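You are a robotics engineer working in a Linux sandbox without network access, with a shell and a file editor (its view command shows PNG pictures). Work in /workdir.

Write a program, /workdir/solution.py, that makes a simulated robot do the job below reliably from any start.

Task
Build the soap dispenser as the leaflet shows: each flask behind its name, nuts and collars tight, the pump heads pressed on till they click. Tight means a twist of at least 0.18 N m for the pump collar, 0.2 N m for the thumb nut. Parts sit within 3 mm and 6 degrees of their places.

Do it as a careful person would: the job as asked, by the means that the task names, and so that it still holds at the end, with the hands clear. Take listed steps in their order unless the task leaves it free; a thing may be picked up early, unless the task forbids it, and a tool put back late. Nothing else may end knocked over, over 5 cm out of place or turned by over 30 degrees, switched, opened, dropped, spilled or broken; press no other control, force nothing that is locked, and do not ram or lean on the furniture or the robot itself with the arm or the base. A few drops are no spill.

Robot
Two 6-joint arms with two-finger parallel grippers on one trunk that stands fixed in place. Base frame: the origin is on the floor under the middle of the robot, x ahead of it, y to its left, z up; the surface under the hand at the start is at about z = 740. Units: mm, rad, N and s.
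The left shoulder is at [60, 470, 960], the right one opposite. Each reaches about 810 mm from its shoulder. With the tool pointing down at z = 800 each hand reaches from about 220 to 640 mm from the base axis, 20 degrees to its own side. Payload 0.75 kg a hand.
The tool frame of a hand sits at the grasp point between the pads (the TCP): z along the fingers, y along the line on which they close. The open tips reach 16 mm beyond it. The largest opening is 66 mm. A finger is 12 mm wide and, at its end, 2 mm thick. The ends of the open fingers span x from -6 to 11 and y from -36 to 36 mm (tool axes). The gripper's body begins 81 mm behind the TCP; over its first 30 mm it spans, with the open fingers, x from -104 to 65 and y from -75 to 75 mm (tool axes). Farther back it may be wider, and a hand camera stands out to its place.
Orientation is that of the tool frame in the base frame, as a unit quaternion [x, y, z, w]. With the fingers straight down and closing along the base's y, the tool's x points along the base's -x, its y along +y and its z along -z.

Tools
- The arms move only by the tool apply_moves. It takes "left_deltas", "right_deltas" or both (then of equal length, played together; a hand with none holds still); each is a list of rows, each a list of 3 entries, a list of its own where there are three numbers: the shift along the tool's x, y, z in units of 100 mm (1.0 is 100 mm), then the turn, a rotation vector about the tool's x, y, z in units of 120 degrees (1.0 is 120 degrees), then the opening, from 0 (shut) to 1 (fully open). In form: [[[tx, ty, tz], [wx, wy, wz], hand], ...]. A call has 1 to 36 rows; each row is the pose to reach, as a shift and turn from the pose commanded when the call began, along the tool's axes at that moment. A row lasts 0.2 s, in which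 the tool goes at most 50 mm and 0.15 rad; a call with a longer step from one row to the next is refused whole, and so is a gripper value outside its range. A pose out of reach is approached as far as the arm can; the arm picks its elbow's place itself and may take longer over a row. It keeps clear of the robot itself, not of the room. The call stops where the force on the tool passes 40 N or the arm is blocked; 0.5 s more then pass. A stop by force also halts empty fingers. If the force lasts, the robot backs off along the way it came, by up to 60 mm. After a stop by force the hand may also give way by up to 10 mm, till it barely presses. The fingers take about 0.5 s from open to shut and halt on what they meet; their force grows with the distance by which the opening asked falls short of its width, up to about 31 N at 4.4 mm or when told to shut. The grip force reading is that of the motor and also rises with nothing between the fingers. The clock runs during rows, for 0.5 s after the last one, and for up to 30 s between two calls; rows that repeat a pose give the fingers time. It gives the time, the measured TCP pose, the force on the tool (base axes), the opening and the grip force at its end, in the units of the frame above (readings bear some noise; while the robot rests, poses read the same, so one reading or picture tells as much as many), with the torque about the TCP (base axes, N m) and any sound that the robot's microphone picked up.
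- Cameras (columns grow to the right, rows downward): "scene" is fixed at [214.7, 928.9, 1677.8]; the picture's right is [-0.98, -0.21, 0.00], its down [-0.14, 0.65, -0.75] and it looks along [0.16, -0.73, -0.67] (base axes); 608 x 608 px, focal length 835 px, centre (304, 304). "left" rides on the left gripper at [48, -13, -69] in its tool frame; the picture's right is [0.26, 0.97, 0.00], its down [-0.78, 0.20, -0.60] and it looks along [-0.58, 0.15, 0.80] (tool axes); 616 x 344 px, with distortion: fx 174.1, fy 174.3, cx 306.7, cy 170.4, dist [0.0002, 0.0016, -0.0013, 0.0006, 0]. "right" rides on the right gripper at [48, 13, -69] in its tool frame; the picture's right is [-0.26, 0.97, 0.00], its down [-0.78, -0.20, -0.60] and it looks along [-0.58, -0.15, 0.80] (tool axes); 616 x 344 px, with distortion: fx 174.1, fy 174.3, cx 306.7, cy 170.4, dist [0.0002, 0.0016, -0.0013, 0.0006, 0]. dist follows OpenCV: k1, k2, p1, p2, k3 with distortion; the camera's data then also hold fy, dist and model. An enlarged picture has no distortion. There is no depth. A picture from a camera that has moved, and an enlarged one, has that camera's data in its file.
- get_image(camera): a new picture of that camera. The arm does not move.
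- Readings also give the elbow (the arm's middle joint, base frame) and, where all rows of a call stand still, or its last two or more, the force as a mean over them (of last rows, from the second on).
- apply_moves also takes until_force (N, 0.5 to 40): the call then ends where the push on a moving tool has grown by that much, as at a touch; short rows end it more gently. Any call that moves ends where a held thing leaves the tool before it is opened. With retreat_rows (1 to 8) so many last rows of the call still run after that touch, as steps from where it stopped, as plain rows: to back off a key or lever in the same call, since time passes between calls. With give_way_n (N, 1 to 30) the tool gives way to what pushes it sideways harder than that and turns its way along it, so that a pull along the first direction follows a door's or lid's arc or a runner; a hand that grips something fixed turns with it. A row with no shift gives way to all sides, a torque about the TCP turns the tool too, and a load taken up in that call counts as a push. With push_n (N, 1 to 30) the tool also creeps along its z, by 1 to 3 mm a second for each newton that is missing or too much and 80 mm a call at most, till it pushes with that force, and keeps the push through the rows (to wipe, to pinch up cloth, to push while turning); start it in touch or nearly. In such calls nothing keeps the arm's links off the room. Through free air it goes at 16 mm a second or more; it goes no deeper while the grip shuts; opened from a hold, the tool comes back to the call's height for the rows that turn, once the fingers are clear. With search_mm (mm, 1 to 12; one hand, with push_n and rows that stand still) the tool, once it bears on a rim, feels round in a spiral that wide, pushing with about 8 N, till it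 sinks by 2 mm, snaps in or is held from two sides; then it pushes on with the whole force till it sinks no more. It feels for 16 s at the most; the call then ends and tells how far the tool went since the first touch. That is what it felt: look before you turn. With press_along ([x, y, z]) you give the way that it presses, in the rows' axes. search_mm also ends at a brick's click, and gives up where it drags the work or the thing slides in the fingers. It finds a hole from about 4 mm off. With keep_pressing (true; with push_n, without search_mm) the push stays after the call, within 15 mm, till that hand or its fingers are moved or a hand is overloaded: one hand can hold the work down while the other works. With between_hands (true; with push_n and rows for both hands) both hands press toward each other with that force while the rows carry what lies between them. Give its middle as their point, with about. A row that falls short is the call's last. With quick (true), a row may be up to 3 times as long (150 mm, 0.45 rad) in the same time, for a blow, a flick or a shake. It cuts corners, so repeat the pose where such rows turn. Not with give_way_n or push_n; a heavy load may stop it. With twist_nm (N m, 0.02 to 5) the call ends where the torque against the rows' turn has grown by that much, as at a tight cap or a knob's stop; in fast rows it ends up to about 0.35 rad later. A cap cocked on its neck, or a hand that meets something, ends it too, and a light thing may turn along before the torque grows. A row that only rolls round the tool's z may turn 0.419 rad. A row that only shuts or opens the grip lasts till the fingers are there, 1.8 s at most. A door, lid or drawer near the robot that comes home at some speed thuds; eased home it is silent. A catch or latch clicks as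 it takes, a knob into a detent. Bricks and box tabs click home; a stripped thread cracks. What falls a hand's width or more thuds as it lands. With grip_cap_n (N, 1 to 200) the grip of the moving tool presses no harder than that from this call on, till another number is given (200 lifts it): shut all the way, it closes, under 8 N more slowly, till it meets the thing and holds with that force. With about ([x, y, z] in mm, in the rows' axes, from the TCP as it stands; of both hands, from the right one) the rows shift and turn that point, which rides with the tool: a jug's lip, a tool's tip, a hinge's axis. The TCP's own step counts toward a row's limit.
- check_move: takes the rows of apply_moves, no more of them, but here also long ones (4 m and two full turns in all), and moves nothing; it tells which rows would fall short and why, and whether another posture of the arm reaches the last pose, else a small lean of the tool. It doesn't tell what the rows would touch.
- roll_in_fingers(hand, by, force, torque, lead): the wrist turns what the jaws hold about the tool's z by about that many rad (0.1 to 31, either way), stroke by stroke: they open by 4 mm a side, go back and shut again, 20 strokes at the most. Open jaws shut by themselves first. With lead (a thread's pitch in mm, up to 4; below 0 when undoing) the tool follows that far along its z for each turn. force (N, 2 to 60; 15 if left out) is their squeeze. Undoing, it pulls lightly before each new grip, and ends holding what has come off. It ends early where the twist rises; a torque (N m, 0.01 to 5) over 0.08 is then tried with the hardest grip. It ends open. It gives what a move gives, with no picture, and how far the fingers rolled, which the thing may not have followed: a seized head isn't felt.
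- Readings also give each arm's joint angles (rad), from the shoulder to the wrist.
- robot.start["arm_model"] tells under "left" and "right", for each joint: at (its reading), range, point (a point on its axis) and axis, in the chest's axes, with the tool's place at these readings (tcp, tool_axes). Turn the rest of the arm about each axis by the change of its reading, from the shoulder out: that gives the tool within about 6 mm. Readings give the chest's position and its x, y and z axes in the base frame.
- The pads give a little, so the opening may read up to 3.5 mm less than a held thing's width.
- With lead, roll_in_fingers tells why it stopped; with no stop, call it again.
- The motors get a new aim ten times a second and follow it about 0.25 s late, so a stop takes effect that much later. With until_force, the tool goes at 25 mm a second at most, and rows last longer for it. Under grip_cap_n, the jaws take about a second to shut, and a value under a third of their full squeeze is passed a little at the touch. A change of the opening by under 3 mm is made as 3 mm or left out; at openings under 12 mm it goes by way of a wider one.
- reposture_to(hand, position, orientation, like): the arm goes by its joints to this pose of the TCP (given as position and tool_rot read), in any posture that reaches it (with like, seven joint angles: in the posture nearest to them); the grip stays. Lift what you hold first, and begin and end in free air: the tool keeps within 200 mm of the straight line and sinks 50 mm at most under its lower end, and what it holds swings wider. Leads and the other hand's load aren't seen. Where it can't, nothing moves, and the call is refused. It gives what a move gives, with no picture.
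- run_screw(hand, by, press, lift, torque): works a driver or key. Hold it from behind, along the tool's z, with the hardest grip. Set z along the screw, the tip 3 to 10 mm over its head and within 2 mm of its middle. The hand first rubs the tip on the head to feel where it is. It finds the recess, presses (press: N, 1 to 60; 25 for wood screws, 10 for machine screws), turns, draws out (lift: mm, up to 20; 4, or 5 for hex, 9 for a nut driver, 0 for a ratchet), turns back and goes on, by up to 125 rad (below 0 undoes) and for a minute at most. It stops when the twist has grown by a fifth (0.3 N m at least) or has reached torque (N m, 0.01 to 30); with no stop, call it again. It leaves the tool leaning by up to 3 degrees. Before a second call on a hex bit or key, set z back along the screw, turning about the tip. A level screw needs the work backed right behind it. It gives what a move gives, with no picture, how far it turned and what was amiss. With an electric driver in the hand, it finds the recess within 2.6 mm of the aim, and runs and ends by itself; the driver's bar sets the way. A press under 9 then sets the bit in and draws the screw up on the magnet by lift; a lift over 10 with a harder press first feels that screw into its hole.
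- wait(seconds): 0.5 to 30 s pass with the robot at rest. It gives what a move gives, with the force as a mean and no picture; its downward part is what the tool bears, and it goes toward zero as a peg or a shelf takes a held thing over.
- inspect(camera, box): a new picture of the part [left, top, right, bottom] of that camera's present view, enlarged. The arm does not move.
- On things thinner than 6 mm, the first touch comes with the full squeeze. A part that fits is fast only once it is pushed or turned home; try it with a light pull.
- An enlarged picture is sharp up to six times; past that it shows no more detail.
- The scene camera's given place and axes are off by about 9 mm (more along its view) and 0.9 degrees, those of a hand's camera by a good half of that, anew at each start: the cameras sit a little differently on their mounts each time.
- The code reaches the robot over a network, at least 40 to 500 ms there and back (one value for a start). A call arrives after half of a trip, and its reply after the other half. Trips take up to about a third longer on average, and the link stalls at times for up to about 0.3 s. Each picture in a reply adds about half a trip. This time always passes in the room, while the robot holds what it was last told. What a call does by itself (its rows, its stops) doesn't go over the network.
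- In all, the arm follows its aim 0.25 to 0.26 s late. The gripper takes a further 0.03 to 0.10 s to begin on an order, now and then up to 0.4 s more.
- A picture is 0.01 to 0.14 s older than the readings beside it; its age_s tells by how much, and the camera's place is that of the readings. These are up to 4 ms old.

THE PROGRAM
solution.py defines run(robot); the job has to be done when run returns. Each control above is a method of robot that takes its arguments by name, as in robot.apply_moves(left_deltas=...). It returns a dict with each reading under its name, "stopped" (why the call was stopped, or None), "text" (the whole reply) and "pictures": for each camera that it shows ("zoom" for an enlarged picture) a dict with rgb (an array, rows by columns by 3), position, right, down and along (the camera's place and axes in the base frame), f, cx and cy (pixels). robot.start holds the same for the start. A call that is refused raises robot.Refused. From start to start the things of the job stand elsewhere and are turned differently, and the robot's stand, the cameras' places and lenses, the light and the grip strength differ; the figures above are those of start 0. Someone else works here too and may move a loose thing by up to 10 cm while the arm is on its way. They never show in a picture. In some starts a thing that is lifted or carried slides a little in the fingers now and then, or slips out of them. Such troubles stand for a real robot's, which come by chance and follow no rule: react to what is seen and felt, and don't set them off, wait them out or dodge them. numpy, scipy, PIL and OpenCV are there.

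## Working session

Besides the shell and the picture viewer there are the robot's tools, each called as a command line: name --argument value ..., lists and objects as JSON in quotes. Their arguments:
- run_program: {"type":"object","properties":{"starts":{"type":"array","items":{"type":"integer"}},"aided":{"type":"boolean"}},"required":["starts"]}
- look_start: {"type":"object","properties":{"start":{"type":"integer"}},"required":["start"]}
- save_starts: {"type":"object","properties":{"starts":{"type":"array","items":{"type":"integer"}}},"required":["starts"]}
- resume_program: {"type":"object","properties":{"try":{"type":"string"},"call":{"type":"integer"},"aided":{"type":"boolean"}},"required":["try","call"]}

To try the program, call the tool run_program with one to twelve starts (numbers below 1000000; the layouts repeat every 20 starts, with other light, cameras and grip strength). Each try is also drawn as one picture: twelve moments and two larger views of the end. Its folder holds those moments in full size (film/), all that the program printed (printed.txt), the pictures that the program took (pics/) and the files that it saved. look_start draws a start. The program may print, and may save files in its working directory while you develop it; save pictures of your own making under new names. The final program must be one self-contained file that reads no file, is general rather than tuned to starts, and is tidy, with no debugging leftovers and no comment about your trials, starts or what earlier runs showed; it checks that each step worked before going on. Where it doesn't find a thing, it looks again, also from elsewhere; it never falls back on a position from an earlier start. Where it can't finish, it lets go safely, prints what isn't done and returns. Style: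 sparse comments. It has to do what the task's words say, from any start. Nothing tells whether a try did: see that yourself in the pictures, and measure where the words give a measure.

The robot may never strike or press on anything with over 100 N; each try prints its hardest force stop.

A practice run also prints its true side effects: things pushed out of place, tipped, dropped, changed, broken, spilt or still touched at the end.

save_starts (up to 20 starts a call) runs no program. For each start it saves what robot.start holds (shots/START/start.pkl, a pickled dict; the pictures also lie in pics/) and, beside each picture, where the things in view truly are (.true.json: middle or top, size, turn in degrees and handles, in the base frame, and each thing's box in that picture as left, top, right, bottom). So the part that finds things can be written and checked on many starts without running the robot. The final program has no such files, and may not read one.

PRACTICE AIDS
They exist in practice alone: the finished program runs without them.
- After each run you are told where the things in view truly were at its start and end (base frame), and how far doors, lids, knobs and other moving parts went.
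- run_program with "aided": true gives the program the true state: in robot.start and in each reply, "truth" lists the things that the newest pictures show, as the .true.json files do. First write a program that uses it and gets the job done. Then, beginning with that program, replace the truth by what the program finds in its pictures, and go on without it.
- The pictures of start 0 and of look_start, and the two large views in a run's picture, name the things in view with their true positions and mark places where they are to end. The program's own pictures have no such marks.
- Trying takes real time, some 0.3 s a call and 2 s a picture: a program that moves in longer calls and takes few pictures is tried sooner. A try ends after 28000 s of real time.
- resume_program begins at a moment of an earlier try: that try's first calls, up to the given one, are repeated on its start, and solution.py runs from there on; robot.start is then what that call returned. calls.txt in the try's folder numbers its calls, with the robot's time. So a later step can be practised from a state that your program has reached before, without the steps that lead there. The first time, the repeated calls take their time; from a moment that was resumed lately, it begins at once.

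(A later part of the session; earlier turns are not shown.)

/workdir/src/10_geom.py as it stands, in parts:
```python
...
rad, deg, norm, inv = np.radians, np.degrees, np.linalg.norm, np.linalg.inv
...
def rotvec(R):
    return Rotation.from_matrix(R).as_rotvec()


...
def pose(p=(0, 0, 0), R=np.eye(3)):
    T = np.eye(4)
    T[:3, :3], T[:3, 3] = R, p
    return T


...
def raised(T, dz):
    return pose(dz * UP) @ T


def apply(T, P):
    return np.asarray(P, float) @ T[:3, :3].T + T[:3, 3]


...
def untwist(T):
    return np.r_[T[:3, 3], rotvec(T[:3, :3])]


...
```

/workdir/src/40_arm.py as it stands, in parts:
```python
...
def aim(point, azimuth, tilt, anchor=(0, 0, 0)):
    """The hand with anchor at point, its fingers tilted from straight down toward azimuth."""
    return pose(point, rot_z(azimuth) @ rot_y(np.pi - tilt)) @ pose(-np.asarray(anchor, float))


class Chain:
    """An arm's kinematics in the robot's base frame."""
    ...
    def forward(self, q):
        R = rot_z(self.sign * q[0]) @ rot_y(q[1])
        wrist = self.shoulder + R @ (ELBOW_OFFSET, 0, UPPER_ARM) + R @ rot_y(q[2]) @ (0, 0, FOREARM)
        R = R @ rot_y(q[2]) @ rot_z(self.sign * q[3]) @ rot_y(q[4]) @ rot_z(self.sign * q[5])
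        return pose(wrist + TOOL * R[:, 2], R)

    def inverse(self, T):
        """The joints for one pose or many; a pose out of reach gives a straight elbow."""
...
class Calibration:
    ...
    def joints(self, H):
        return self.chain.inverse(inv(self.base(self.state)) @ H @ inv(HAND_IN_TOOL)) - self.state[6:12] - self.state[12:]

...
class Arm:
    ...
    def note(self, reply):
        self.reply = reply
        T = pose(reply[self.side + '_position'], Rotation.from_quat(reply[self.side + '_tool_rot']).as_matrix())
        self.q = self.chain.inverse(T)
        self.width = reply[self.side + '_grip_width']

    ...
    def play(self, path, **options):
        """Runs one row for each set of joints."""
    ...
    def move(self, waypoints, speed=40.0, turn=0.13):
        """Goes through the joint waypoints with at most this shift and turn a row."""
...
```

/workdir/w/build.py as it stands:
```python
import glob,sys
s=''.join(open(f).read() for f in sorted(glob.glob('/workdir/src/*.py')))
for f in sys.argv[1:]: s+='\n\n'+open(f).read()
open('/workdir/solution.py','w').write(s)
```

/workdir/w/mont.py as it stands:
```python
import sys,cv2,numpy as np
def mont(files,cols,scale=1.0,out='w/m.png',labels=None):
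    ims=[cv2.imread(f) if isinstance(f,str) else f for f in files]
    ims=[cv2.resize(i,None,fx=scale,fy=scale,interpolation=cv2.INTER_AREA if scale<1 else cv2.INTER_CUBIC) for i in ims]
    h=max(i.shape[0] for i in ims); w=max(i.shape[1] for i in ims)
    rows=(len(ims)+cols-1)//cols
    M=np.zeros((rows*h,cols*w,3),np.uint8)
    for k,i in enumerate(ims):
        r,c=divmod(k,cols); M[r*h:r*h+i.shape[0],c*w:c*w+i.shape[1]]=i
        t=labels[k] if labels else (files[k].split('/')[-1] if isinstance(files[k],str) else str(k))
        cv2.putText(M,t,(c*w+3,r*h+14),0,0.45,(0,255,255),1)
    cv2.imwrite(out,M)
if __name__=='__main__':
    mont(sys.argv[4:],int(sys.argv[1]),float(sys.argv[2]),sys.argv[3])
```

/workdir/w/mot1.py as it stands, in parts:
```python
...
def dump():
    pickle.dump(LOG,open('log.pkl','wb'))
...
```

run_program --starts '[2,5]'

```text
start 2: the program ran to its end; ended at 160 s after 124 calls; force stops 0; side effects: none; picture: runs/006_start2/film.png
truly, at the start (base frame, mm): shampoo flask middle [496.0, 226.0, 809.0], turned -97.0 degrees; pump insert middle [574.0, -168.0, 821.0], turned -92.0 degrees; body wash flask middle [588.0, 272.0, 809.0], turned -91.0 degrees; pump insert middle [572.0, -223.0, 821.0], turned -92.0 degrees; lotion flask middle [500.0, 316.0, 809.0], turned -85.0 degrees; pump insert middle [569.0, -278.0, 821.0], turned -92.0 degrees; locking yoke middle [342.0, 33.0, 766.0], turned -92.0 degrees; drip tray middle [393.0, 271.0, 761.0], turned -92.0 degrees; pump collar middle [490.0, -154.0, 760.0], turned -92.0 degrees; pump head middle [409.0, -150.0, 763.0], turned -92.0 degrees; pump collar middle [487.0, -217.0, 760.0], turned -92.0 degrees; pump head middle [406.0, -213.0, 763.0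], turned -92.0 degrees; pump collar middle [472.0, -276.0, 760.0], turned -13.0 degrees; pump head middle [403.0, -276.0, 763.0], turned -92.0 degrees; thumb nut middle [334.0, -167.0, 758.0], turned -92.0 degrees; thumb nut middle [333.0, -256.0, 758.0], turned 45.0 degrees
truly, at the end (base frame, mm): shampoo flask middle [496.0, 226.0, 809.0], turned -97.0 degrees; pump insert middle [574.0, -168.0, 821.0], turned -92.0 degrees; body wash flask middle [588.0, 272.0, 809.0], turned -91.0 degrees; pump insert middle [572.0, -223.0, 821.0], turned -92.0 degrees; lotion flask middle [500.0, 316.0, 809.0], turned -85.0 degrees; pump insert middle [569.0, -278.0, 821.0], turned -92.0 degrees; locking yoke middle [342.0, 33.0, 766.0], turned -92.0 degrees; drip tray middle [393.0, 271.0, 761.0], turned -92.0 degrees; pump collar middle [490.0, -154.0, 760.0], turned -92.0 degrees; pump head middle [409.0, -150.0, 763.0], turned -92.0 degrees; pump collar middle [487.0, -217.0, 760.0], turned -92.0 degrees; pump head middle [406.0, -213.0, 763.0], turned -92.0 degrees; pump collar middle [472.0, -276.0, 760.0], turned -13.0 degrees; pump head middle [403.0, -276.0, 763.0], turned -92.0 degrees; thumb nut middle [334.0, -167.0, 758.0], turned -92.0 degrees; dispenser stand middle [522.0, 25.0, 812.0], turned -92.0 degrees
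-0.39 -0.69  0.74  0.53] [2.3, 1.6, 3.0] [-0.13, 0.03, 0.06]
0.6 [ 0.17  0.8   0.23 -0.4   0.75  1.02] [-1.3, -1.0, 0.6] [0.01, -0.07, -0.05]
0.8 [0.17 0.9  0.06 0.01 1.05 0.98] [1.2, 0.8, 2.2] [0.02, -0.17, 0.06]
plain
[ 1.4 -1.9 -4.1][ 4.3 -0.6 -5. ][ 0.6  1.3 -7. ][-2.4  0.5 -1.9][-1.5 -0.5 -1.7][-1.  -0.4  1.7][-1.  -0.4  1.9] [ 0.04 -0.28 -0.06  0.03  0.24 -0.14]
[  4.4  -1.  -17.7][ 1.3 -1.6  1.9][-1.2  0.5  0.5][-1.6  0.6  0.1][-0.5  1.1 -0.5][-0.8  0.9 -1.2][-2.5 -1.2 -2.1] [ 0.11 -0.13 -0.43 -0.18  0.58 -0.23]
[-2.9  0.1 -3.9][-0.3  1.3 -0.1][3.  0.2 0.9][ 1.2  0.5 -4.8][ 0.5 -1.1 -6.8][ 0.2 -1.5 -5.2][ 2.5 -1.8  1.9] [-0.01 -0.16  0.17 -0.29 -0.32  0.46]
[-2.3  1.  -4.9][ 0.5 -0.1 -3.9][ 0.2  0.2 -3.9][ 1.3 -1.8 -3. ][ 1.8 -0.2 -2. ][ 1.8 -0.1 -1.9][-0.1 -0.   0.8] [-0.1   0.06 -0.33  0.49  0.3  -0.33]
dither 0.5
[  4.2  -2.1 -14.2][-1.2 -0.5 -1.4][-2.2  0.6 -0.3][-1.   1.8  2.5] [ 0.11 -0.21  0.09  0.28 -0.34 -0.24] [ 0.15  1.18 -0.09 -0.73  0.14  0.3 ]
[-1.6  0.5 -6.2][ 0.6  0.8 -6.6][ 1.6 -0.3 -3.1][-0.2 -1.8 -2.6] [-0.13  0.16 -0.09  0.14  0.64 -0.06] [ 0.05  1.86 -0.72 -0.64  0.94  0.04]
[  2.5  -3.3 -19. ][-0.1  1.2 -0.3][0.7 1.3 3.8][-2.1  0.3  0.4] [ 0.09 -0.1  -0.05  0.34  0.51 -0.43] [ 0.06  1.72 -0.92 -0.62  0.91  0.02]
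[ 3.1 -1.2 -6.5][ 0.5 -0.8 -9.8][-1.3  0.4 -1.1][-3.1  2.3  3.3] [ 0.11 -0.22 -0.23  1.01  0.37 -0.6 ] [ 0.13  1.51 -0.76 -0.16  0.85 -0.24]
dither 1
[  0.6   0.9 -13.3][-1.1 -1.1 -2.5][ 1.5 -0.6  1.6][-0.5  1.9  3.6] [ 0.19 -0.04 -0.51 -0.22  0.32  0.52] [ 0.21  1.34 -0.74 -0.9   0.54  0.49]
[-0.4 -0.7 -6.4][-0.1  0.6 -4.2][ 1.3  0.1 -5.3][ 0.4 -1.2 -0.6] [-0.01  0.08 -0.17 -0.39  0.43  0.09] [ 0.09  1.66 -0.55 -1.15  0.72  0.39]
[ 0.9 -0.3 -7.7][ 1.   0.9 -6.3][-1.5 -1.6 -1.1][0.3 0.6 4.5] [-0.08 -0.38  0.1   0.45 -0.34 -0.27] [ 0.05  1.11 -0.48 -0.56  0.47  0.15]
[ 0.8 -0.3 -5.8][ 0.4  0.3 -7.9][ 0.1  0.3 -5.1][-1.5 -0.8  1. ] [ 0.06 -0.18 -0.03 -0.04  0.63  0.27] [ 0.15  1.65 -0.44 -0.73  0.69  0.36]
rest
[ 0.15  1.65 -0.44 -0.73  0.69  0.36]
[ 0.15  1.65 -0.44 -0.73  0.69  0.36]
[ 0.15  1.65 -0.44 -0.73  0.69  0.36]
(346, 616, 3) 302.1 319.8 208.0 [ 0.78  0.57 -0.26] dict_keys(['position', 'right', 'down', 'along', 'f', 'cx', 'cy', 'age_s', 'rgb'])
(346, 616, 3) 201.5 315.8 173.0 [ 0.78  0.57 -0.26] dict_keys(['position', 'right', 'down', 'along', 'f', 'cx', 'cy', 'age_s', 'rgb'])
(346, 616, 3) 1072.9 349.4 433.7 [ 0.78  0.57 -0.26] dict_keys(['position', 'right', 'down', 'along', 'f', 'cx', 'cy', 'age_s', 'rgb'])

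start 5: the program ran to its end; ended at 180 s after 124 calls; force stops 0; side effects: none; picture: runs/006_start5/film.png
truly, at the start (base frame, mm): shampoo flask middle [526.0, 183.0, 809.0], turned -100.0 degrees; pump insert middle [590.0, -213.0, 821.0], turned -95.0 degrees; body wash flask middle [620.0, 226.0, 809.0], turned -94.0 degrees; pump insert middle [585.0, -268.0, 821.0], turned -95.0 degrees; lotion flask middle [549.0, 282.0, 809.0], turned -118.0 degrees; pump insert middle [581.0, -323.0, 821.0], turned -95.0 degrees; locking yoke middle [366.0, -5.0, 766.0], turned -95.0 degrees; drip tray middle [425.0, 231.0, 761.0], turned -95.0 degrees; pump collar middle [506.0, -197.0, 760.0], turned -95.0 degrees; pump head middle [425.0, -190.0, 763.0], turned -95.0 degrees; pump collar middle [501.0, -259.0, 760.0], turned -95.0 degrees; pump head middle [420.0, -253.0, 763.0], turned -95.0 degrees; pump collar middle [496.0, -322.0, 760.0], turned -95.0 degrees; pump head middle [415.0, -316.0, 763.0], turned -95.0 degrees; thumb nut middle [369.0, -195.0, 758.0], turned 92.0 degrees; thumb nut middle [355.0, -271.0, 758.0], turned -99.0 degrees
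truly, at the end (base frame, mm): shampoo flask middle [526.0, 183.0, 809.0], turned -100.0 degrees; pump insert middle [590.0, -213.0, 821.0], turned -95.0 degrees; body wash flask middle [620.0, 226.0, 809.0], turned -94.0 degrees; pump insert middle [585.0, -268.0, 821.0], turned -95.0 degrees; lotion flask middle [549.0, 282.0, 809.0], turned -118.0 degrees; pump insert middle [581.0, -323.0, 821.0], turned -95.0 degrees; locking yoke middle [366.0, -5.0, 766.0], turned -95.0 degrees; drip tray middle [425.0, 231.0, 761.0], turned -95.0 degrees; pump collar middle [506.0, -197.0, 760.0], turned -95.0 degrees; pump head middle [425.0, -190.0, 763.0], turned -95.0 degrees; pump collar middle [501.0, -259.0, 760.0], turned -95.0 degrees; pump head middle [420.0, -253.0, 763.0], turned -95.0 degrees; pump collar middle [496.0, -322.0, 760.0], turned -95.0 degrees; pump head middle [415.0, -316.0, 763.0], turned -95.0 degrees; thumb nut middle [369.0, -195.0, 758.0], turned 92.0 degrees; thumb nut middle [355.0, -271.0, 758.0], turned -99.0 degrees
.07  0.48 -0.22 -0.21  0.89  0.18] [-1.3, -1.8, 2.4] [-0.05, -0.09, 0.05]
0.6 [0.14 0.57 0.22 0.04 1.18 0.12] [-3.6, -4.8, 0.9] [-0.04, -0.18, 0.08]
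0.8 [0.22 0.63 0.34 0.36 1.15 0.09] [1.0, -0.2, 2.9] [-0.15, -0.01, 0.09]
plain
[-0.7 -2.6 -3.8][ 0.2  0.1 -1.9][ 0.5  0.3 -0.9][ 0.3  0.  -1.2][0.4 0.3 0.6][ 1.1 -0.5  0.7][1.3 0.3 1.3] [ 0.02  0.17  0.14 -0.36 -0.43  0.45]
[  2.5  -1.2 -17.6][ 0.7 -0.8  0.4][-0.4 -0.7 -0.3][-0.6 -0.3 -0.1][-0.7 -0.1  0.2][-0.4 -0.1  1. ][-1.1  0.8  1. ] [ 0.07 -0.07 -0.03  0.41 -0.26 -0.44]
[-4.   1.5 -3.5][ 1.5 -1.7 -2.8][ 3.2 -1.7  0.5][1.3 0.3 0.4][ 0.6 -0.1 -2. ][-1.4  1.3 -2.9][ 0.1 -1.1 -5.2] [ 0.02  0.23 -0.24 -0.37  0.73  0.15]
[-2.9  2.8 -3.5][ 0.4  1.  -0.9][ 0.6  0.6 -4.1][-0.1 -0.9 -8.5][-0.3 -1.1 -2. ][ 0.2 -2.1  0.1][ 2.  -2.4  3.1] [-0.07 -0.42 -0.02 -0.41 -0.05  0.29]
dither 0.5
[-0.5  0.3 -9.3][ 0.5  0.1 -7.8][ 0.3 -1.   0.9][ 0.9 -2.3 -1.1] [-0.06 -0.23  0.63 -0.67 -0.41  0.39] [-0.15  1.43 -0.07 -0.51  0.49  0.1 ]
[-2.4  2.2 -4.2][ 0.4  0.7 -7.3][ 0.3 -0.1 -6.4][ 0.6 -1.4  0.5] [-0.12 -0.   -0.2  -0.02  0.46 -0.19] [ 0.17  2.06 -1.36 -0.16  1.49  0.  ]
[  2.1  -1.5 -14.6][-0.1  1.6  0.6][-1.2 -0.7 -3.2][0.8 0.7 2.2] [-0.02 -0.04 -0.19  0.06 -0.16  0.18] [-0.04  1.79 -0.99 -0.18  0.71 -0.24]
[ 0.6 -0.3 -3.4][ -0.8  -0.7 -11.1][-0.2  0.4 -2.9][1.  0.9 2.1] [ 0.    0.21 -0.7  -0.04  0.28 -0.05] [ 0.02  1.92 -1.38 -0.12  1.32 -0.24]
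dither 1
[  1.2   1.8 -10.5][ 0.6 -1.1 -3.5][-1.4 -1.  -1.9][1.1 0.3 1.4] [-0.04  0.   -0.14 -0.1  -0.18 -0.03] [-0.04  1.73 -0.91 -0.31  0.82 -0.05]
[ 0.9  1.8 -9. ][-1.2 -3.1 -4. ][-0.1  3.7  7.6][ 0.5 -1.3 -3.7] [-0.05  0.13  0.36 -0.29 -0.2   0.14] [ 0.17  1.1  -0.56 -0.54  0.33  0.43]
[ 1.9 -1.8 -2.9][-1.2  2.9 -7.1][-0.4  0.1 -3.8][-0.  -3.2 -3.7] [-0.27 -0.24  0.97  0.36 -0.32 -0.51] [-0.12  1.55 -0.34 -0.08  0.83 -0.4 ]
[  2.2   1.9 -11.2][-2.  -0.4 -5.3][-0.5 -1.8  0.5][0.5 0.4 3.5] [ 0.01 -0.22 -0.05 -0.09 -0.19  0.11] [ 0.01  1.46 -0.92 -0.03  0.87 -0.15]
rest
[ 0.01  1.46 -0.9  -0.03  0.85 -0.15]
[ 0.01  1.46 -0.9  -0.03  0.85 -0.15]
[ 0.01  1.46 -0.9  -0.03  0.85 -0.15]
(346, 616, 3) 302.1 319.8 208.0 [ 0.79  0.57 -0.24] dict_keys(['position', 'right', 'down', 'along', 'f', 'cx', 'cy', 'age_s', 'rgb'])
(346, 616, 3) 201.5 315.8 173.0 [ 0.79  0.57 -0.24] dict_keys(['position', 'right', 'down', 'along', 'f', 'cx', 'cy', 'age_s', 'rgb'])
(346, 616, 3) 1072.9 349.4 433.7 [ 0.79  0.57 -0.24] dict_keys(['position', 'right', 'down', 'along', 'f', 'cx', 'cy', 'age_s', 'rgb'])
```

```bash
cd /workdir && head -45 runs/006_start2/printed.txt | cut -c1-100; grep -A3 "^70 " runs/006_start2/calls.txt
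```

```text
ramp: cmd, lag
0.2 [-0.02  0.3   0.42 -0.78  0.55  0.4 ] [-10.0, -11.0, -2.1] [0.05, -0.07, 0.07]
0.4 [-0.01  0.63  0.17 -0.6   0.89  0.49] [-7.4, -8.5, -1.6] [0.01, -0.1, 0.1]
0.6 [ 0.14  0.75 -0.1  -0.54  1.25  0.81] [-3.5, -5.2, 0.6] [-0.09, -0.05, 0.07]
0.8 [ 0.26  0.91  0.07 -0.38  1.2   1.02] [-1.9, -2.8, 2.1] [-0.01, -0.08, 0.1]
1.0 [0.27 1.19 0.06 0.31 1.79 1.06] [-5.6, -5.8, 0.7] [0.01, -0.17, 0.09]
1.2 [0.41 1.19 0.23 0.42 1.64 1.43] [2.7, 1.0, 2.7] [-0.06, -0.09, 0.08]
1.4 [0.51 1.23 0.42 0.45 1.64 1.55] [2.4, 0.8, 2.5] [-0.03, -0.15, 0.08]
1.6 [0.73 1.47 0.63 0.44 1.89 1.98] [2.4, 3.0, 2.9] [-0.1, -0.02, 0.08]
1.8 [0.75 1.75 0.75 0.82 2.51 1.96] [-3.7, -4.8, 1.2] [-0.02, -0.15, 0.1]
2.0 [0.95 1.82 0.92 0.78 2.51 2.22] [-1.8, -2.7, 1.9] [-0.03, -0.14, 0.08]
1.8 [0.94 1.99 0.9  0.97 2.93 2.17] [-3.4, -3.7, 1.1] [-0.11, 0.06, -0.04]
1.6 [0.95 1.92 1.02 0.95 2.4  1.88] [-2.2, -3.1, -0.4] [-0.06, 0.05, 0.01]
1.4 [0.96 2.01 0.81 0.54 2.41 2.09] [-2.3, -2.8, -1.4] [-0.07, 0.13, 0.02]
1.2 [0.92 1.98 0.52 0.38 2.29 1.91] [-5.2, -4.5, -1.1] [0.01, 0.01, -0.1]
1.0 [0.93 1.95 0.48 0.26 1.98 1.29] [-1.1, -0.1, -1.4] [-0.09, 0.13, -0.08]
0.8 [ 0.75  1.97 -0.14  0.26  2.09  1.17] [-2.9, -3.3, -1.7] [-0.07, 0.05, -0.04]
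0.6 [ 0.67  1.92 -0.09  0.18  1.64  0.82] [-3.4, -2.3, -2.0] [0.03, 0.1, -0.08]
0.4 [ 0.55  1.93 -0.12 -0.15  1.15  0.77] [-0.3, -0.1, -2.3] [0.05, 0.15, -0.06]
0.2 [ 0.47  1.91 -0.07 -0.37  1.01  0.51] [-2.5, -1.6, -3.8] [0.05, 0.09, -0.07]
0.0 [ 0.35  1.9  -0.56 -0.6   0.61  0.42] [0.7, 3.2, -1.4] [0.02, 0.12, -0.09]
-0.2 [ 0.26  1.86 -1.01 -0.7   0.79  0.04] [-2.3, -1.9, -3.7] [0.18, 0.03, -0.09]
-0.4 [ 0.13  1.86 -1.28 -1.11  0.97  0.05] [0.8, 1.4, -3.5] [-0.01, 0.18, -0.06]
-0.6 [-0.02  1.76 -1.23 -1.21  0.33 -0.41] [5.6, 6.1, -1.9] [-0.09, 0.15, -0.09]
-0.8 [-0.05  1.67 -1.53 -1.54  0.22 -0.49] [2.8, 4.5, -3.5] [0.05, 0.17, -0.07]
-1.0 [-0.27  1.57 -1.52 -1.65  0.01 -0.7 ] [0.5, 1.5, -3.9] [0.07, 0.07, -0.06]
-1.2 [-0.44  1.51 -1.88 -1.58 -0.02 -1.23] [0.4, 0.6, -4.5] [-0.01, 0.19, -0.1]
-1.4 [-0.57  1.2  -2.2  -1.72 -0.49 -1.33] [5.2, 5.3, -2.4] [0.0, 0.2, -0.07]
-1.6 [-0.7   1.02 -2.46 -1.87 -1.01 -1.53] [9.5, 9.0, -1.1] [0.0, 0.19, -0.09]
-1.8 [-0.75  0.96 -2.49 -2.36 -0.99 -1.68] [0.7, -0.2, -3.7] [0.03, 0.0, 0.02]
-2.0 [-0.92  0.88 -2.46 -2.33 -1.12 -2.14] [0.3, 2.4, -3.5] [0.0, 0.18, -0.08]
-1.8 [-0.93  0.82 -2.71 -2.42 -1.35 -1.8 ] [8.8, 9.8, -0.4] [0.01, -0.02, -0.03]
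-1.6 [-0.91  0.72 -2.51 -2.75 -0.71 -1.24] [0.4, 0.5, -1.8] [0.07, -0.09, 0.09]
-1.4 [-0.92  0.74 -2.52 -2.59 -0.67 -1.21] [10.5, 7.9, 1.3] [-0.16, 0.01, 0.05]
-1.2 [-0.92  0.78 -2.06 -1.85 -0.67 -1.17] [6.8, 7.4, -0.4] [-0.04, -0.14, 0.01]
-1.0 [-0.93  0.77 -1.53 -1.6  -0.93 -1.12] [5.7, 4.8, -0.6] [-0.01, -0.14, 0.08]
-0.8 [-0.72  0.79 -1.55 -1.56 -0.06 -0.81] [0.9, -0.1, -1.4] [0.02, -0.11, 0.07]
-0.6 [-0.64  0.82 -1.45 -1.51 -0.11 -0.59] [8.0, 6.9, 1.3] [-0.18, 0.07, 0.03]
-0.4 [-0.39  0.81 -1.31 -1.61 -0.15 -0.13] [6.6, 6.2, 1.6] [0.0, -0.15, 0.06]
-0.2 [-0.38  0.87 -1.32 -1.27  0.47 -0.19] [5.6, 5.0, 1.9] [-0.02, -0.13, 0.08]
-0.0 [-0.31  0.87 -0.76 -0.79  0.59  0.02] [3.5, 3.6, 0.0] [0.02, -0.11, 0.07]
0.2 [-0.14  0.82 -0.36 -0.61  0.25  0.12] [5.6, 4.2, 2.6] [-0.14, 0.06, 0.09]
0.4 [-0.07  0.84 -0.39 -0.69  0.74  0.53] [2.3, 1.6, 3.0] [-0.13, 0.03, 0.06]
0.6 [ 0.17  0.8   0.23 -0.4   0.75  1.02] [-1.3, -1.0, 0.6] [0.01, -0.07, -0.05]
0.8 [0.17 0.9  0.06 0.01 1.05 0.98] [1.2, 0.8, 2.2] [0.02, -0.17, 0.06]
70 64.5 s apply_moves
71 65.4 s apply_moves
72 66.2 s apply_moves
73 67.1 s apply_moves
```

```bash
cd /workdir && cat > w/e1.py <<'E'
import pickle
np.set_printoptions(precision=2,suppress=True,linewidth=200)
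def run(robot):
    A=Arm(robot,'right');L=Arm(robot,'left');C=A.calibration;LOG=[]
    L.move([L.calibration.joints(aim((-200,400,1050),0,0))])
    H0=aim((0,-30,960),rad(45),rad(40));q0=C.joints(H0);A.move([q0])
    def rec(tag): LOG.append((tag,A.command.copy(),A.q.copy(),{k:v for k,v in A.reply.items() if k!='pictures'}))
    def raw(rows,**kw):
        A.note(robot.apply_moves(right_deltas=rows,**kw))
    rec('start')
    for i in range(5): raw([[[0,0,0],[0,0,0],1.0]]);rec('zero1')
    for i in range(4): raw([[[0,0,0],[0,0,0],1.0]]*5);rec('zero5')
    T=A.chain.forward(q0)
    for tag,step,n,hold in (('tiny',.01,6,0),('z.3',.3,10,0),('z.3h',.3,10,4),('z1h',1,10,4),('z3',3,8,0)):
        for i in range(n):
            T=raised(T,-step);A.play([A.chain.inverse(T)]*(1+hold));rec(tag)
    for tag,step,n,hold in (('j.05',.05,10,0),('j.3h',.3,10,4)):
        for i in range(n):
            A.play([A.command+rad([0,0,0,0,0,step])]*(1+hold));rec(tag)
    for i in range(10):
        T=A.chain.forward(A.command);A.play([A.chain.inverse(raised(T,(-1)**(i//5)*k*.5)) for k in range(1,9)]);rec('ramp')
    pickle.dump(LOG,open('log.pkl','wb'))
E
python3 w/build.py w/e1.py; cat > w/t3.py <<'E'
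exec(open('w/lib.py').read())
L=pickle.load(open(sys.argv[1]+'/log.pkl','rb'));c=Chain('right')
def jac(q):
    T=c.forward(q);return np.array([np.r_[(c.forward(q+d)-T)[:3,3]/1000,rotvec(c.forward(q+d)[:3,:3]@T[:3,:3].T)]/1e-6 for d in 1e-6*np.eye(6)])
f=lambda a,p='%5.2f':' '.join(p%x for x in a)
for tag,cmd,q,r in L:
    print('%-5s'%tag,'lag',f(deg(q-cmd)),'|',f((c.forward(q)-c.forward(cmd))[:3,3],'%5.1f'),'|tau',f(jac(q)@np.r_[r.get('right_mean force',r['right_ft_force']),r['right_wrist_torque']]),'%.1f'%r['clock'])
E
```

```text
(no output)
```

run_program --starts '[2]'

```text
start 2: the program ran to its end; ended at 118 s after 85 calls; force stops 0; side effects: none; picture: runs/007_start2/film.png
truly, at the start (base frame, mm): shampoo flask middle [496.0, 226.0, 809.0], turned -97.0 degrees; pump insert middle [574.0, -168.0, 821.0], turned -92.0 degrees; body wash flask middle [588.0, 272.0, 809.0], turned -91.0 degrees; pump insert middle [572.0, -223.0, 821.0], turned -92.0 degrees; lotion flask middle [500.0, 316.0, 809.0], turned -85.0 degrees; pump insert middle [569.0, -278.0, 821.0], turned -92.0 degrees; locking yoke middle [342.0, 33.0, 766.0], turned -92.0 degrees; drip tray middle [393.0, 271.0, 761.0], turned -92.0 degrees; pump collar middle [490.0, -154.0, 760.0], turned -92.0 degrees; pump head middle [409.0, -150.0, 763.0], turned -92.0 degrees; pump collar middle [487.0, -217.0, 760.0], turned -92.0 degrees; pump head middle [406.0, -213.0, 763.0], turned -92.0 degrees; pump collar middle [472.0, -276.0, 760.0], turned -13.0 degrees; pump head middle [403.0, -276.0, 763.0], turned -92.0 degrees; thumb nut middle [334.0, -167.0, 758.0], turned -92.0 degrees; thumb nut middle [333.0, -256.0, 758.0], turned 45.0 degrees
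truly, at the end (base frame, mm): shampoo flask middle [496.0, 226.0, 809.0], turned -97.0 degrees; pump insert middle [574.0, -168.0, 821.0], turned -92.0 degrees; body wash flask middle [588.0, 272.0, 809.0], turned -91.0 degrees; pump insert middle [572.0, -223.0, 821.0], turned -92.0 degrees; lotion flask middle [500.0, 316.0, 809.0], turned -85.0 degrees; pump insert middle [569.0, -278.0, 821.0], turned -92.0 degrees; locking yoke middle [342.0, 33.0, 766.0], turned -92.0 degrees; drip tray middle [393.0, 271.0, 761.0], turned -92.0 degrees; pump collar middle [490.0, -154.0, 760.0], turned -92.0 degrees; pump head middle [409.0, -150.0, 763.0], turned -92.0 degrees; pump collar middle [487.0, -217.0, 760.0], turned -92.0 degrees; pump head middle [406.0, -213.0, 763.0], turned -92.0 degrees; pump collar middle [472.0, -276.0, 760.0], turned -13.0 degrees; pump head middle [403.0, -276.0, 763.0], turned -92.0 degrees; thumb nut middle [334.0, -167.0, 758.0], turned -92.0 degrees; dispenser stand middle [522.0, 25.0, 812.0], turned -92.0 degrees
```

```bash
cd /workdir && python3 w/t3.py runs/007_start2
```

```text
start lag -0.02 -0.34  1.10 -0.60  0.39  0.55 |  -2.0  -4.6  -5.0 |tau  0.27  1.06  3.43  0.17  2.50  0.10 5.3
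zero1 lag -0.06 -0.27  1.00 -0.49  0.15  0.31 |  -1.2  -4.0  -4.6 |tau  0.04  0.93  3.27  0.16  2.42  0.13 6.1
zero1 lag -0.06 -0.27  1.00 -0.49  0.15  0.31 |  -1.2  -4.0  -4.6 |tau -0.09  0.82  3.10  0.19  2.33  0.16 7.0
zero1 lag -0.06 -0.27  1.00 -0.49  0.15  0.31 |  -1.2  -4.0  -4.6 |tau -0.17  0.94  3.26  0.10  2.43  0.11 7.8
zero1 lag -0.06 -0.27  1.00 -0.49  0.15  0.31 |  -1.2  -4.0  -4.6 |tau  0.02  0.97  3.28  0.18  2.42  0.11 8.7
zero1 lag -0.06 -0.27  1.00 -0.49  0.15  0.31 |  -1.2  -4.0  -4.6 |tau -0.13  0.92  3.23  0.12  2.43  0.13 9.6
zero5 lag -0.06 -0.27  1.00 -0.49  0.15  0.31 |  -1.2  -4.0  -4.6 |tau -0.15  0.74  3.14  0.12  2.39  0.12 11.2
zero5 lag -0.06 -0.27  1.00 -0.49  0.15  0.31 |  -1.2  -4.0  -4.6 |tau  0.03  1.00  3.28  0.17  2.41  0.14 12.9
zero5 lag -0.06 -0.27  1.00 -0.49  0.15  0.31 |  -1.2  -4.0  -4.6 |tau -0.09  0.88  3.21  0.16  2.40  0.14 14.6
zero5 lag -0.06 -0.27  1.00 -0.49  0.15  0.31 |  -1.2  -4.0  -4.6 |tau -0.12  0.87  3.22  0.14  2.42  0.14 16.2
tiny  lag -0.06 -0.27  1.00 -0.49  0.16  0.31 |  -1.2  -4.0  -4.6 |tau -0.19  0.77  3.09  0.11  2.32  0.12 17.1
tiny  lag -0.06 -0.27  1.00 -0.49  0.16  0.31 |  -1.2  -4.0  -4.6 |tau -0.10  1.00  3.26  0.12  2.39  0.11 17.9
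tiny  lag -0.06 -0.27  1.00 -0.49  0.16  0.31 |  -1.2  -4.0  -4.6 |tau  0.03  0.73  3.04  0.16  2.29  0.12 18.8
tiny  lag -0.06 -0.27  1.00 -0.49  0.16  0.31 |  -1.2  -4.0  -4.6 |tau -0.28  1.16  3.37  0.08  2.43  0.13 19.6
tiny  lag -0.06 -0.27  0.99 -0.49  0.16  0.31 |  -1.2  -4.0  -4.6 |tau -0.08  0.90  3.16  0.11  2.36  0.11 20.5
tiny  lag -0.06 -0.27  0.99 -0.49  0.16  0.31 |  -1.2  -4.0  -4.5 |tau  0.04  0.84  3.21  0.19  2.41  0.15 21.4
z.3   lag -0.05 -0.09  0.56 -0.46  0.14  0.25 |  -0.3  -2.8  -3.3 |tau -0.03  0.84  3.13  0.14  2.22  0.11 22.2
z.3   lag -0.05 -0.03  0.37 -0.45  0.27  0.25 |  -0.1  -2.6  -2.9 |tau -0.02  0.33  2.17  0.15  1.73  0.14 23.1
z.3   lag -0.05 -0.04  0.33 -0.45  0.32  0.24 |  -0.1  -2.6  -2.6 |tau -0.43  0.39  2.08  0.07  1.64  0.13 23.9
z.3   lag -0.04  0.34 -0.07 -0.49  0.62  0.32 |   0.2  -2.2  -4.7 |tau -0.00  1.00  3.22  0.18  2.32  0.14 24.8
z.3   lag -0.04  0.33 -0.11 -0.49  0.67  0.32 |   0.2  -2.2  -4.4 |tau  0.30  0.86  3.29  0.26  2.42  0.15 25.7
z.3   lag -0.04  0.32 -0.15 -0.49  0.72  0.32 |   0.2  -2.2  -4.1 |tau  0.04  0.94  3.33  0.19  2.44  0.15 26.5
z.3   lag -0.04  0.31 -0.19 -0.49  0.77  0.32 |   0.2  -2.2  -3.8 |tau  0.05  1.32  3.57  0.18  2.53  0.13 27.4
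z.3   lag -0.05  0.31 -0.10 -0.46  0.40  0.25 |   0.7  -1.7  -3.7 |tau -0.11 -0.11  0.93  0.09  0.87  0.08 28.2
z.3   lag -0.09  0.28 -0.12 -0.42  0.45  0.19 |   0.9  -2.0  -3.3 |tau -0.09 -0.30  0.62  0.15  0.68  0.15 29.1
z.3   lag -0.08  0.25 -0.13 -0.43  0.48  0.20 |   0.8  -2.0  -3.0 |tau -0.09 -0.01  1.81  0.18  1.54  0.18 29.9
z.3h  lag -0.08  0.24 -0.17 -0.43  0.53  0.20 |   0.8  -2.0  -2.7 |tau -0.01  0.43  2.17  0.14  1.70  0.12 31.6
z.3h  lag -0.08  0.23 -0.21 -0.42  0.58  0.20 |   0.8  -2.0  -2.4 |tau  0.12  0.07  1.89  0.18  1.57  0.13 33.3
z.3h  lag -0.05  0.26 -0.31 -0.56  0.56  0.41 |   1.1  -1.7  -1.8 |tau  0.02 -0.20  1.32  0.15  1.22  0.12 34.9
z.3h  lag -0.05  0.25 -0.35 -0.56  0.61  0.40 |   1.1  -1.7  -1.5 |tau -0.08 -0.41  1.14  0.12  1.17  0.12 36.6
z.3h  lag -0.05  0.24 -0.39 -0.56  0.66  0.40 |   1.1  -1.7  -1.2 |tau -0.15 -0.33  1.18  0.10  1.15  0.13 38.2
z.3h  lag -0.05  0.21 -0.43 -0.54  0.43  0.35 |   1.5  -1.1  -0.2 |tau  0.19 -1.21 -0.60  0.14 -0.03  0.10 39.9
z.3h  lag -0.05  0.20 -0.47 -0.53  0.48  0.35 |   1.5  -1.1   0.1 |tau -0.21 -1.18 -0.66  0.11 -0.07  0.15 41.5
z.3h  lag -0.05  0.20 -0.49 -0.53  0.52  0.35 |   1.5  -1.1   0.3 |tau -0.02 -1.37 -0.76  0.12 -0.09  0.13 43.2
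z.3h  lag -0.05  0.29 -0.78 -0.53  0.71  0.34 |   1.8  -0.8   0.9 |tau -0.14 -1.75 -1.65  0.11 -0.71  0.12 44.9
z.3h  lag -0.05  0.28 -0.82 -0.52  0.76  0.34 |   1.8  -0.8   1.2 |tau  0.19 -1.52 -1.50  0.13 -0.63  0.11 46.5
z1h   lag -0.04  0.30 -0.84 -0.53  0.76  0.35 |   1.8  -0.7   1.1 |tau -0.04 -1.64 -1.01  0.11 -0.19  0.12 48.2
z1h   lag -0.05  0.21 -0.81 -0.50  0.54  0.29 |   2.1  -0.3   2.4 |tau  0.02 -1.94 -1.63  0.10 -0.60  0.12 49.9
z1h   lag -0.04  0.19 -0.65 -0.61  0.58  0.39 |   1.8  -0.9   1.4 |tau  0.04 -1.92 -1.86  0.10 -0.83  0.13 51.5
z1h   lag -0.08  0.16 -0.78 -0.42  0.70  0.27 |   1.9  -0.8   2.5 |tau  0.02 -1.77 -1.33  0.11 -0.43  0.11 53.2
z1h   lag  0.00  0.10 -0.40 -0.80  0.46  0.54 |   1.4  -1.2   0.8 |tau -0.06 -1.68 -1.41  0.09 -0.50  0.10 54.9
z1h   lag  0.00  0.07 -0.52 -0.80  0.63  0.54 |   1.4  -1.2   1.8 |tau -0.05 -1.53 -1.08  0.11 -0.31  0.15 56.5
z1h   lag  0.01  0.24 -0.59 -0.74  0.62  0.52 |   1.4  -0.9   0.3 |tau -0.14 -0.92  0.07  0.07  0.41  0.10 58.2
z1h   lag -0.01  0.23 -0.65 -0.64  0.54  0.45 |   1.7  -0.6   1.0 |tau -0.04 -1.60 -1.21  0.09 -0.41  0.10 59.9
z1h   lag -0.01  0.19 -0.77 -0.64  0.71  0.45 |   1.7  -0.6   2.0 |tau  0.01 -1.28 -0.76  0.08 -0.16  0.09 61.5
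z1h   lag  0.02  0.15 -0.89 -0.78  0.76  0.66 |   1.9  -0.4   3.3 |tau -0.05 -1.99 -1.70  0.11 -0.66  0.15 63.2
z3    lag -0.02  0.21 -1.12 -0.68  0.90  0.41 |   2.3  -0.2   3.9 |tau -0.20 -2.01 -1.53  0.07 -0.50  0.10 64.0
z3    lag -0.03  0.28 -1.29 -0.67  1.00  0.40 |   2.6  -0.0   4.1 |tau  0.16 -2.24 -1.81  0.13 -0.67  0.10 64.9
z3    lag -0.02  0.18 -0.86 -0.69  0.66  0.43 |   2.2  -0.4   2.8 |tau -0.15 -2.10 -1.60  0.04 -0.54  0.07 65.8
z3    lag -0.06  0.17 -1.06 -0.57  0.74  0.33 |   2.7  -0.1   4.3 |tau  0.12 -1.44 -1.13  0.11 -0.38  0.07 66.7
z3    lag -0.06  0.22 -1.05 -0.58  0.67  0.34 |   2.8  -0.0   3.7 |tau -0.65 -1.71 -1.40 -0.07 -0.49  0.08 67.5
z3    lag -0.04  0.16 -0.74 -0.65  0.58  0.30 |   2.1  -0.5   2.4 |tau -0.18 -2.17 -1.95  0.02 -0.79  0.07 68.4
z3    lag -0.02  0.08 -0.76 -0.74  0.59  0.36 |   2.2  -0.4   3.5 |tau  0.05 -1.87 -1.45  0.06 -0.46  0.05 69.3
z3    lag -0.02  0.13 -0.90 -0.74  0.68  0.37 |   2.4  -0.2   3.7 |tau -0.12 -2.41 -1.84  0.06 -0.64  0.09 70.1
j.05  lag -0.03  0.14 -0.93 -0.73  0.69  0.30 |   2.5  -0.2   3.7 |tau  0.19 -2.34 -1.85  0.12 -0.66  0.08 71.0
j.05  lag -0.03  0.14 -0.93 -0.73  0.69  0.25 |   2.5  -0.2   3.7 |tau -0.28 -2.43 -2.02  0.02 -0.76  0.07 71.8
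j.05  lag -0.03  0.14 -0.93 -0.73  0.69  0.20 |   2.5  -0.2   3.7 |tau  0.29 -1.90 -1.49  0.11 -0.50  0.05 72.7
j.05  lag -0.04  0.26 -1.02 -0.65  0.77  0.10 |   2.5  -0.1   2.9 |tau  0.14 -2.06 -1.38  0.06 -0.37  0.02 73.6
j.05  lag -0.04  0.26 -1.02 -0.65  0.77  0.05 |   2.5  -0.1   2.9 |tau  0.06 -1.96 -1.34  0.01 -0.42 -0.00 74.4
j.05  lag -0.04  0.26 -1.02 -0.65  0.77 -0.00 |   2.5  -0.1   2.9 |tau -0.02 -1.64 -0.98  0.03 -0.22  0.01 75.3
j.05  lag -0.04  0.26 -1.02 -0.65  0.77 -0.05 |   2.5  -0.1   2.9 |tau  0.13 -1.52 -0.99  0.06 -0.30  0.03 76.2
j.05  lag -0.05  0.24 -0.99 -0.64  0.75 -0.11 |   2.5  -0.2   2.9 |tau -0.38 -1.38 -0.73 -0.05 -0.15  0.03 77.0
j.05  lag -0.05  0.24 -0.99 -0.64  0.75 -0.16 |   2.5  -0.2   2.9 |tau  0.14 -1.31 -0.75  0.03 -0.19  0.02 77.9
j.05  lag -0.05  0.24 -0.99 -0.64  0.75 -0.21 |   2.5  -0.2   2.9 |tau -0.15 -1.37 -0.76  0.02 -0.17  0.04 78.7
j.3h  lag -0.05  0.23 -0.93 -0.62  0.67 -0.25 |   2.5  -0.2   2.8 |tau -0.13 -1.19 -0.21 -0.13  0.11 -0.09 80.4
j.3h  lag -0.03  0.18 -0.83 -0.68  0.57 -0.12 |   2.4  -0.2   2.8 |tau -0.07 -1.04 -0.17 -0.17  0.11 -0.13 82.0
j.3h  lag -0.06  0.20 -0.88 -0.56  0.66 -0.24 |   2.4  -0.3   2.7 |tau -0.17 -1.01 -0.23 -0.15  0.04 -0.11 83.7
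j.3h  lag -0.05  0.28 -1.01 -0.64  0.82 -0.22 |   2.4  -0.3   2.4 |tau -0.26 -1.41 -0.67 -0.15 -0.10 -0.10 85.3
j.3h  lag -0.03  0.23 -0.83 -0.64  0.67 -0.22 |   2.1  -0.3   2.1 |tau -0.17 -1.18 -0.27 -0.14  0.07 -0.08 87.0
j.3h  lag -0.04  0.24 -0.89 -0.53  0.77 -0.32 |   2.0  -0.3   2.1 |tau -0.12 -1.35 -0.38 -0.14  0.05 -0.10 88.7
j.3h  lag -0.00  0.22 -0.86 -0.77  0.76 -0.07 |   2.0  -0.4   2.1 |tau -0.16 -1.04 -0.21 -0.16  0.08 -0.13 90.3
j.3h  lag -0.01  0.21 -0.80 -0.75  0.67 -0.11 |   2.0  -0.4   2.0 |tau -0.09 -1.09 -0.20 -0.12  0.12 -0.10 92.0
j.3h  lag -0.03  0.24 -0.89 -0.63  0.79 -0.23 |   2.0  -0.4   2.0 |tau -0.14 -0.97 -0.18 -0.14  0.08 -0.10 93.6
j.3h  lag  0.01  0.23 -0.83 -0.85  0.72 -0.02 |   2.0  -0.4   2.0 |tau -0.13 -1.17 -0.31 -0.16  0.02 -0.13 95.3
ramp  lag -0.02  0.52 -0.33 -0.68  0.72 -0.13 |   0.6  -2.0  -5.1 |tau  0.13  1.06  2.45 -0.05  1.50 -0.09 97.6
ramp  lag  0.00  0.75 -0.15 -0.81  0.74  0.01 |   0.0  -2.6  -9.1 |tau -0.37  1.30  2.58 -0.11  1.53 -0.08 99.8
ramp  lag -0.06  1.01 -0.30 -0.54  0.95 -0.16 |   0.0  -2.8 -11.5 |tau -0.08  2.69  3.26 -0.05  1.68 -0.07 102.1
ramp  lag -0.06  1.13 -0.12 -0.47  0.74 -0.20 |  -0.2  -2.8 -13.8 |tau  0.36  1.81  2.34 -0.02  1.23 -0.10 104.4
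ramp  lag -0.07  1.29 -0.49 -0.45  0.95 -0.23 |   0.4  -2.3 -13.4 |tau -0.17  1.58  2.44 -0.07  1.37 -0.09 106.6
ramp  lag -0.05  0.97 -0.59 -0.59  0.91 -0.19 |   0.9  -1.9  -8.8 |tau  0.09 -0.29 -1.01 -0.06 -0.65 -0.08 108.9
ramp  lag -0.08  0.94 -1.21 -0.37  1.23 -0.39 |   1.8  -0.8  -4.7 |tau -0.46 -1.10 -1.79 -0.21 -0.99 -0.12 111.1
ramp  lag -0.06  0.80 -1.12 -0.46  1.18 -0.32 |   1.7  -0.9  -3.6 |tau  0.55 -0.72 -1.04  0.03 -0.53 -0.06 113.4
ramp  lag -0.08  0.60 -1.26 -0.42  1.24 -0.40 |   2.1  -0.6  -0.4 |tau  0.98 -1.52 -1.83  0.07 -0.91 -0.09 115.6
ramp  lag -0.03  0.41 -1.04 -0.59  1.07 -0.18 |   1.8  -0.6   0.6 |tau  0.63 -1.79 -1.99  0.01 -0.94 -0.07 117.9
```

```bash
cd /workdir && cat > w/e1.py <<'E'
import pickle
np.set_printoptions(precision=1,suppress=True,linewidth=200)
def run(robot):
    A=Arm(robot,'right');L=Arm(robot,'left');C=A.calibration;LOG=[];out=open('out.txt','w')
    L.move([L.calibration.joints(aim((-200,400,1050),0,0))])
    rng=np.random.default_rng(0)
    for p,az,t in [((0,-30,960),45,40),((-130,-240,900),20,25)]:
        for mode in ('peck','peckside','steps','steps2'):
            for rep in range(2):
                H=aim(np.array(p)+rng.normal(size=3)*10,rad(az+rng.normal()*10),rad(t),(2,0,16))
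                up=lambda dz,d=(0,0,0):C.joints(pose(d)@raised(H,dz));q=up(0)
                def err():
                    e=apply(A.hand,(2,0,16))-apply(H,(2,0,16));r=H[:2,3]+[460,510];r/=norm(r);return np.array([e[:2]@r,e[1]*r[0]-e[0]*r[1],e[2]])
                A.move([up(60,rng.normal(size=3)*20)]);s=''
                if mode.startswith('peck'):
                    bias=rad([0,-.2,.8,.5,-.6,-.3])*0
                    side=np.array([rad(.7),0,0,0,0,0])*(mode=='peckside')
                    for i in range(6):
                        A.play([up(15)+bias+side,up(30)+bias+side,up(30)+bias+side,up(22)+bias]+[up(z)+bias for z in (15,9,4,0)]) if i else A.move([up(30)+side,up(22),up(0)],8)
                        s+=str(err());bias+=(q-A.q)*(1 if i==0 else .7)
                else:
                    A.move([up(55),up(25)],10);z=25
                    for dz in (8,5,4,3,2,2,1):
                        e=up(z)-A.q;extra=np.zeros(6)
                        if mode=='steps2' and abs(e[0])>rad(.04):
                            lag=A.command[0]-A.q[0];want=np.sign(e[0])*rad(.12)
                            if (want-lag)*e[0]>0: extra[0]=want-lag
                        c=A.command+up(z-dz)-up(z)+e*.8+extra;z-=dz
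                        A.play([(A.command+c)/2,c]);s+=str(err()-[0,0,z])
                print(mode,s,(deg(A.q-A.command)*10).round().astype(int),'%.1f'%deg(norm(untwist(inv(H)@A.hand)[3:])),file=out,flush=True)
E
python3 w/build.py w/e1.py
```

```text
(no output)
```

run_program --starts '[5]'

```text
start 5: the program ran to its end; ended at 232 s after 129 calls; force stops 0; side effects: none; picture: runs/008_start5/film.png
truly, at the start (base frame, mm): shampoo flask middle [526.0, 183.0, 809.0], turned -100.0 degrees; pump insert middle [590.0, -213.0, 821.0], turned -95.0 degrees; body wash flask middle [620.0, 226.0, 809.0], turned -94.0 degrees; pump insert middle [585.0, -268.0, 821.0], turned -95.0 degrees; lotion flask middle [549.0, 282.0, 809.0], turned -118.0 degrees; pump insert middle [581.0, -323.0, 821.0], turned -95.0 degrees; locking yoke middle [366.0, -5.0, 766.0], turned -95.0 degrees; drip tray middle [425.0, 231.0, 761.0], turned -95.0 degrees; pump collar middle [506.0, -197.0, 760.0], turned -95.0 degrees; pump head middle [425.0, -190.0, 763.0], turned -95.0 degrees; pump collar middle [501.0, -259.0, 760.0], turned -95.0 degrees; pump head middle [420.0, -253.0, 763.0], turned -95.0 degrees; pump collar middle [496.0, -322.0, 760.0], turned -95.0 degrees; pump head middle [415.0, -316.0, 763.0], turned -95.0 degrees; thumb nut middle [369.0, -195.0, 758.0], turned 92.0 degrees; thumb nut middle [355.0, -271.0, 758.0], turned -99.0 degrees
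truly, at the end (base frame, mm): shampoo flask middle [526.0, 183.0, 809.0], turned -100.0 degrees; pump insert middle [590.0, -213.0, 821.0], turned -95.0 degrees; body wash flask middle [620.0, 226.0, 809.0], turned -94.0 degrees; pump insert middle [585.0, -268.0, 821.0], turned -95.0 degrees; lotion flask middle [549.0, 282.0, 809.0], turned -118.0 degrees; pump insert middle [581.0, -323.0, 821.0], turned -95.0 degrees; locking yoke middle [366.0, -5.0, 766.0], turned -95.0 degrees; drip tray middle [425.0, 231.0, 761.0], turned -95.0 degrees; pump collar middle [506.0, -197.0, 760.0], turned -95.0 degrees; pump head middle [425.0, -190.0, 763.0], turned -95.0 degrees; pump collar middle [501.0, -259.0, 760.0], turned -95.0 degrees; pump head middle [420.0, -253.0, 763.0], turned -95.0 degrees; pump collar middle [496.0, -322.0, 760.0], turned -95.0 degrees; pump head middle [415.0, -316.0, 763.0], turned -95.0 degrees; thumb nut middle [369.0, -195.0, 758.0], turned 92.0 degrees; thumb nut middle [355.0, -271.0, 758.0], turned -99.0 degrees
```

```bash
cd /workdir && cat runs/008_start5/out.txt
```

```text
peck [ 1.6  3.3 -8.8][-1.5 -0.9 -4.8][ 0.4 -1.4  2.8][-0.6 -0.9 -1.5][-0.7 -1.7  1.8][ 0.3 -1.6  3.3] [-1  9 -7 -4  7 -3] 0.3
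peck [-0.  -1.2  2.8][0.2 0.8 1.1][ 1.  -0.8 -1.3][-0.5 -1.  -4.8][-0.9  0.1 -8.3][0.8 0.3 2.8] [ -2  10 -15   4  15 -11] 0.3
peckside [-0.4  0.7 -9.2][0.9 1.7 4.5][-0.4 -2.4  3.7][0.9 2.2 6.6][ 0.2 -0.6  1.8][0.1 0.6 1.2] [  3   2 -12  -3  12  -3] 0.3
peckside [0.3 1.6 3.9][-0.6  0.7 -6. ][ 0.8 -1.1  0.5][1.4 1.9 0.1][-0.5  0.3 -5.4][-0.3 -1.  -2.1] [  2  10 -11  -2   9  -2] 0.4
steps [-0.   1.4 -2.2][-0.1  1.  -1.6][-0.5 -0.1  0.8][ 0.6 -0.6  4.3][ 0.8 -1.4  4.4][ 0.6 -0.8  3.9][-0.2 -0.2  2.7] [ 2  6 -6 -8  5  5] 0.3
steps [ 0.3 -2.4 -5.6][ 1.  -0.4 -1. ][-0.6 -0.  -0.4][-0.2  0.1  1.4][-1.1  0.   1. ][-2.2  0.5  2.2][0.4 0.3 7.4] [-1  5 -2 -5  7  3] 0.5
steps2 [-0.1 -0.1 -2.8][ 0.2 -0.2 -1.4][-0.2  0.  -0.2][ 0.2 -0.1  1.8][-0.2 -1.  -1.2][-0.6 -1.2 -0.1][-1.   0.4  0.6] [-2 13  2 -2  0 -1] 0.2
steps2 [-0.3 -0.9 -9.1][-0.9  0.7 -8.9][-0.6 -1.3 -5.2][-0.6 -0.2 -2.1][-0.8 -0.2  0. ][-0.4 -0.1  2.5][-0.1  0.9  3.7] [-1 11 -3 -1  5  1] 0.5
peck [ 0.6 -3.2  5.3][ 1.3  1.3 -0.1][ 0.8  1.7 -0.9][ 0.4 -0.1  0.5][ 1.4  1.6 -0.5][-1.3  0.7  0.5] [ 1 -4 -5  1  4 -7] 0.4
peck [ 0.7 -1.6  6. ][ 0.7 -0.3 -0.9][ 0.2  2.2 -0. ][ 0.8  1.6 -0.6][ 0.8  0.8 -0. ][0.3 0.1 0.2] [ 2 -2 -7  0  6 -1] 0.2
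peckside [1.6 0.6 3.1][-0.6  0.5  2.3][-0.5  0.4  0.3][1.7 1.  0.5][-0.  -0.2  0.4][-0.2  0.5 -0.6] [ 2 -3 -6  5  5 -9] 0.3
peckside [1.7 0.9 4.5][-1.9  1.2  0.6][ 0.7  0.1 -0.5][ 1.  -0.4  0.2][-0.3 -2.1 -0.1][0.9 2.2 0.4] [ 4 -2 -7 -2  6 -2] 0.4
steps [-0.6 -0.3 -0.3][-0.4 -1.4  0.5][-0.3 -1.2  0.4][-0.2 -0.3  0.1][-0.6 -0.4 -0.7][-0.6  0.  -1.5][-0.6  0.  -0.5] [-2 -2  0 -4  3  4] 0.3
steps [ 0.6 -0.3  1.1][0.3 0.6 0.1][0.2 1.  0. ][0.7 2.2 0.3][ 0.2  0.  -0.8][-0.4 -2.1  0.4][-2.3 -1.2 -1.8] [-2 -2 -4  0  6 -5] 0.6
steps2 [ 1.1 -0.4  1.6][ 1.2 -0.6  0.2][-0.1  1.   0.4][-0.2  0.9  0. ][-0.2 -0.8 -0.6][ 0.  -0.5  0.2][-0.3 -0.8 -0.5] [-2 -4 -1 -3 -1 -4] 0.2
steps2 [0.1 0.  0.7][-0.1  1.7  1.1][-0.4  0.  -1. ][0.1 0.8 0.3][-0.9 -1.5  0.6][-1.5 -0.2 -2.1][-0.2 -0.2 -0.4] [-3 -2 -1  1  4  2] 0.4
```

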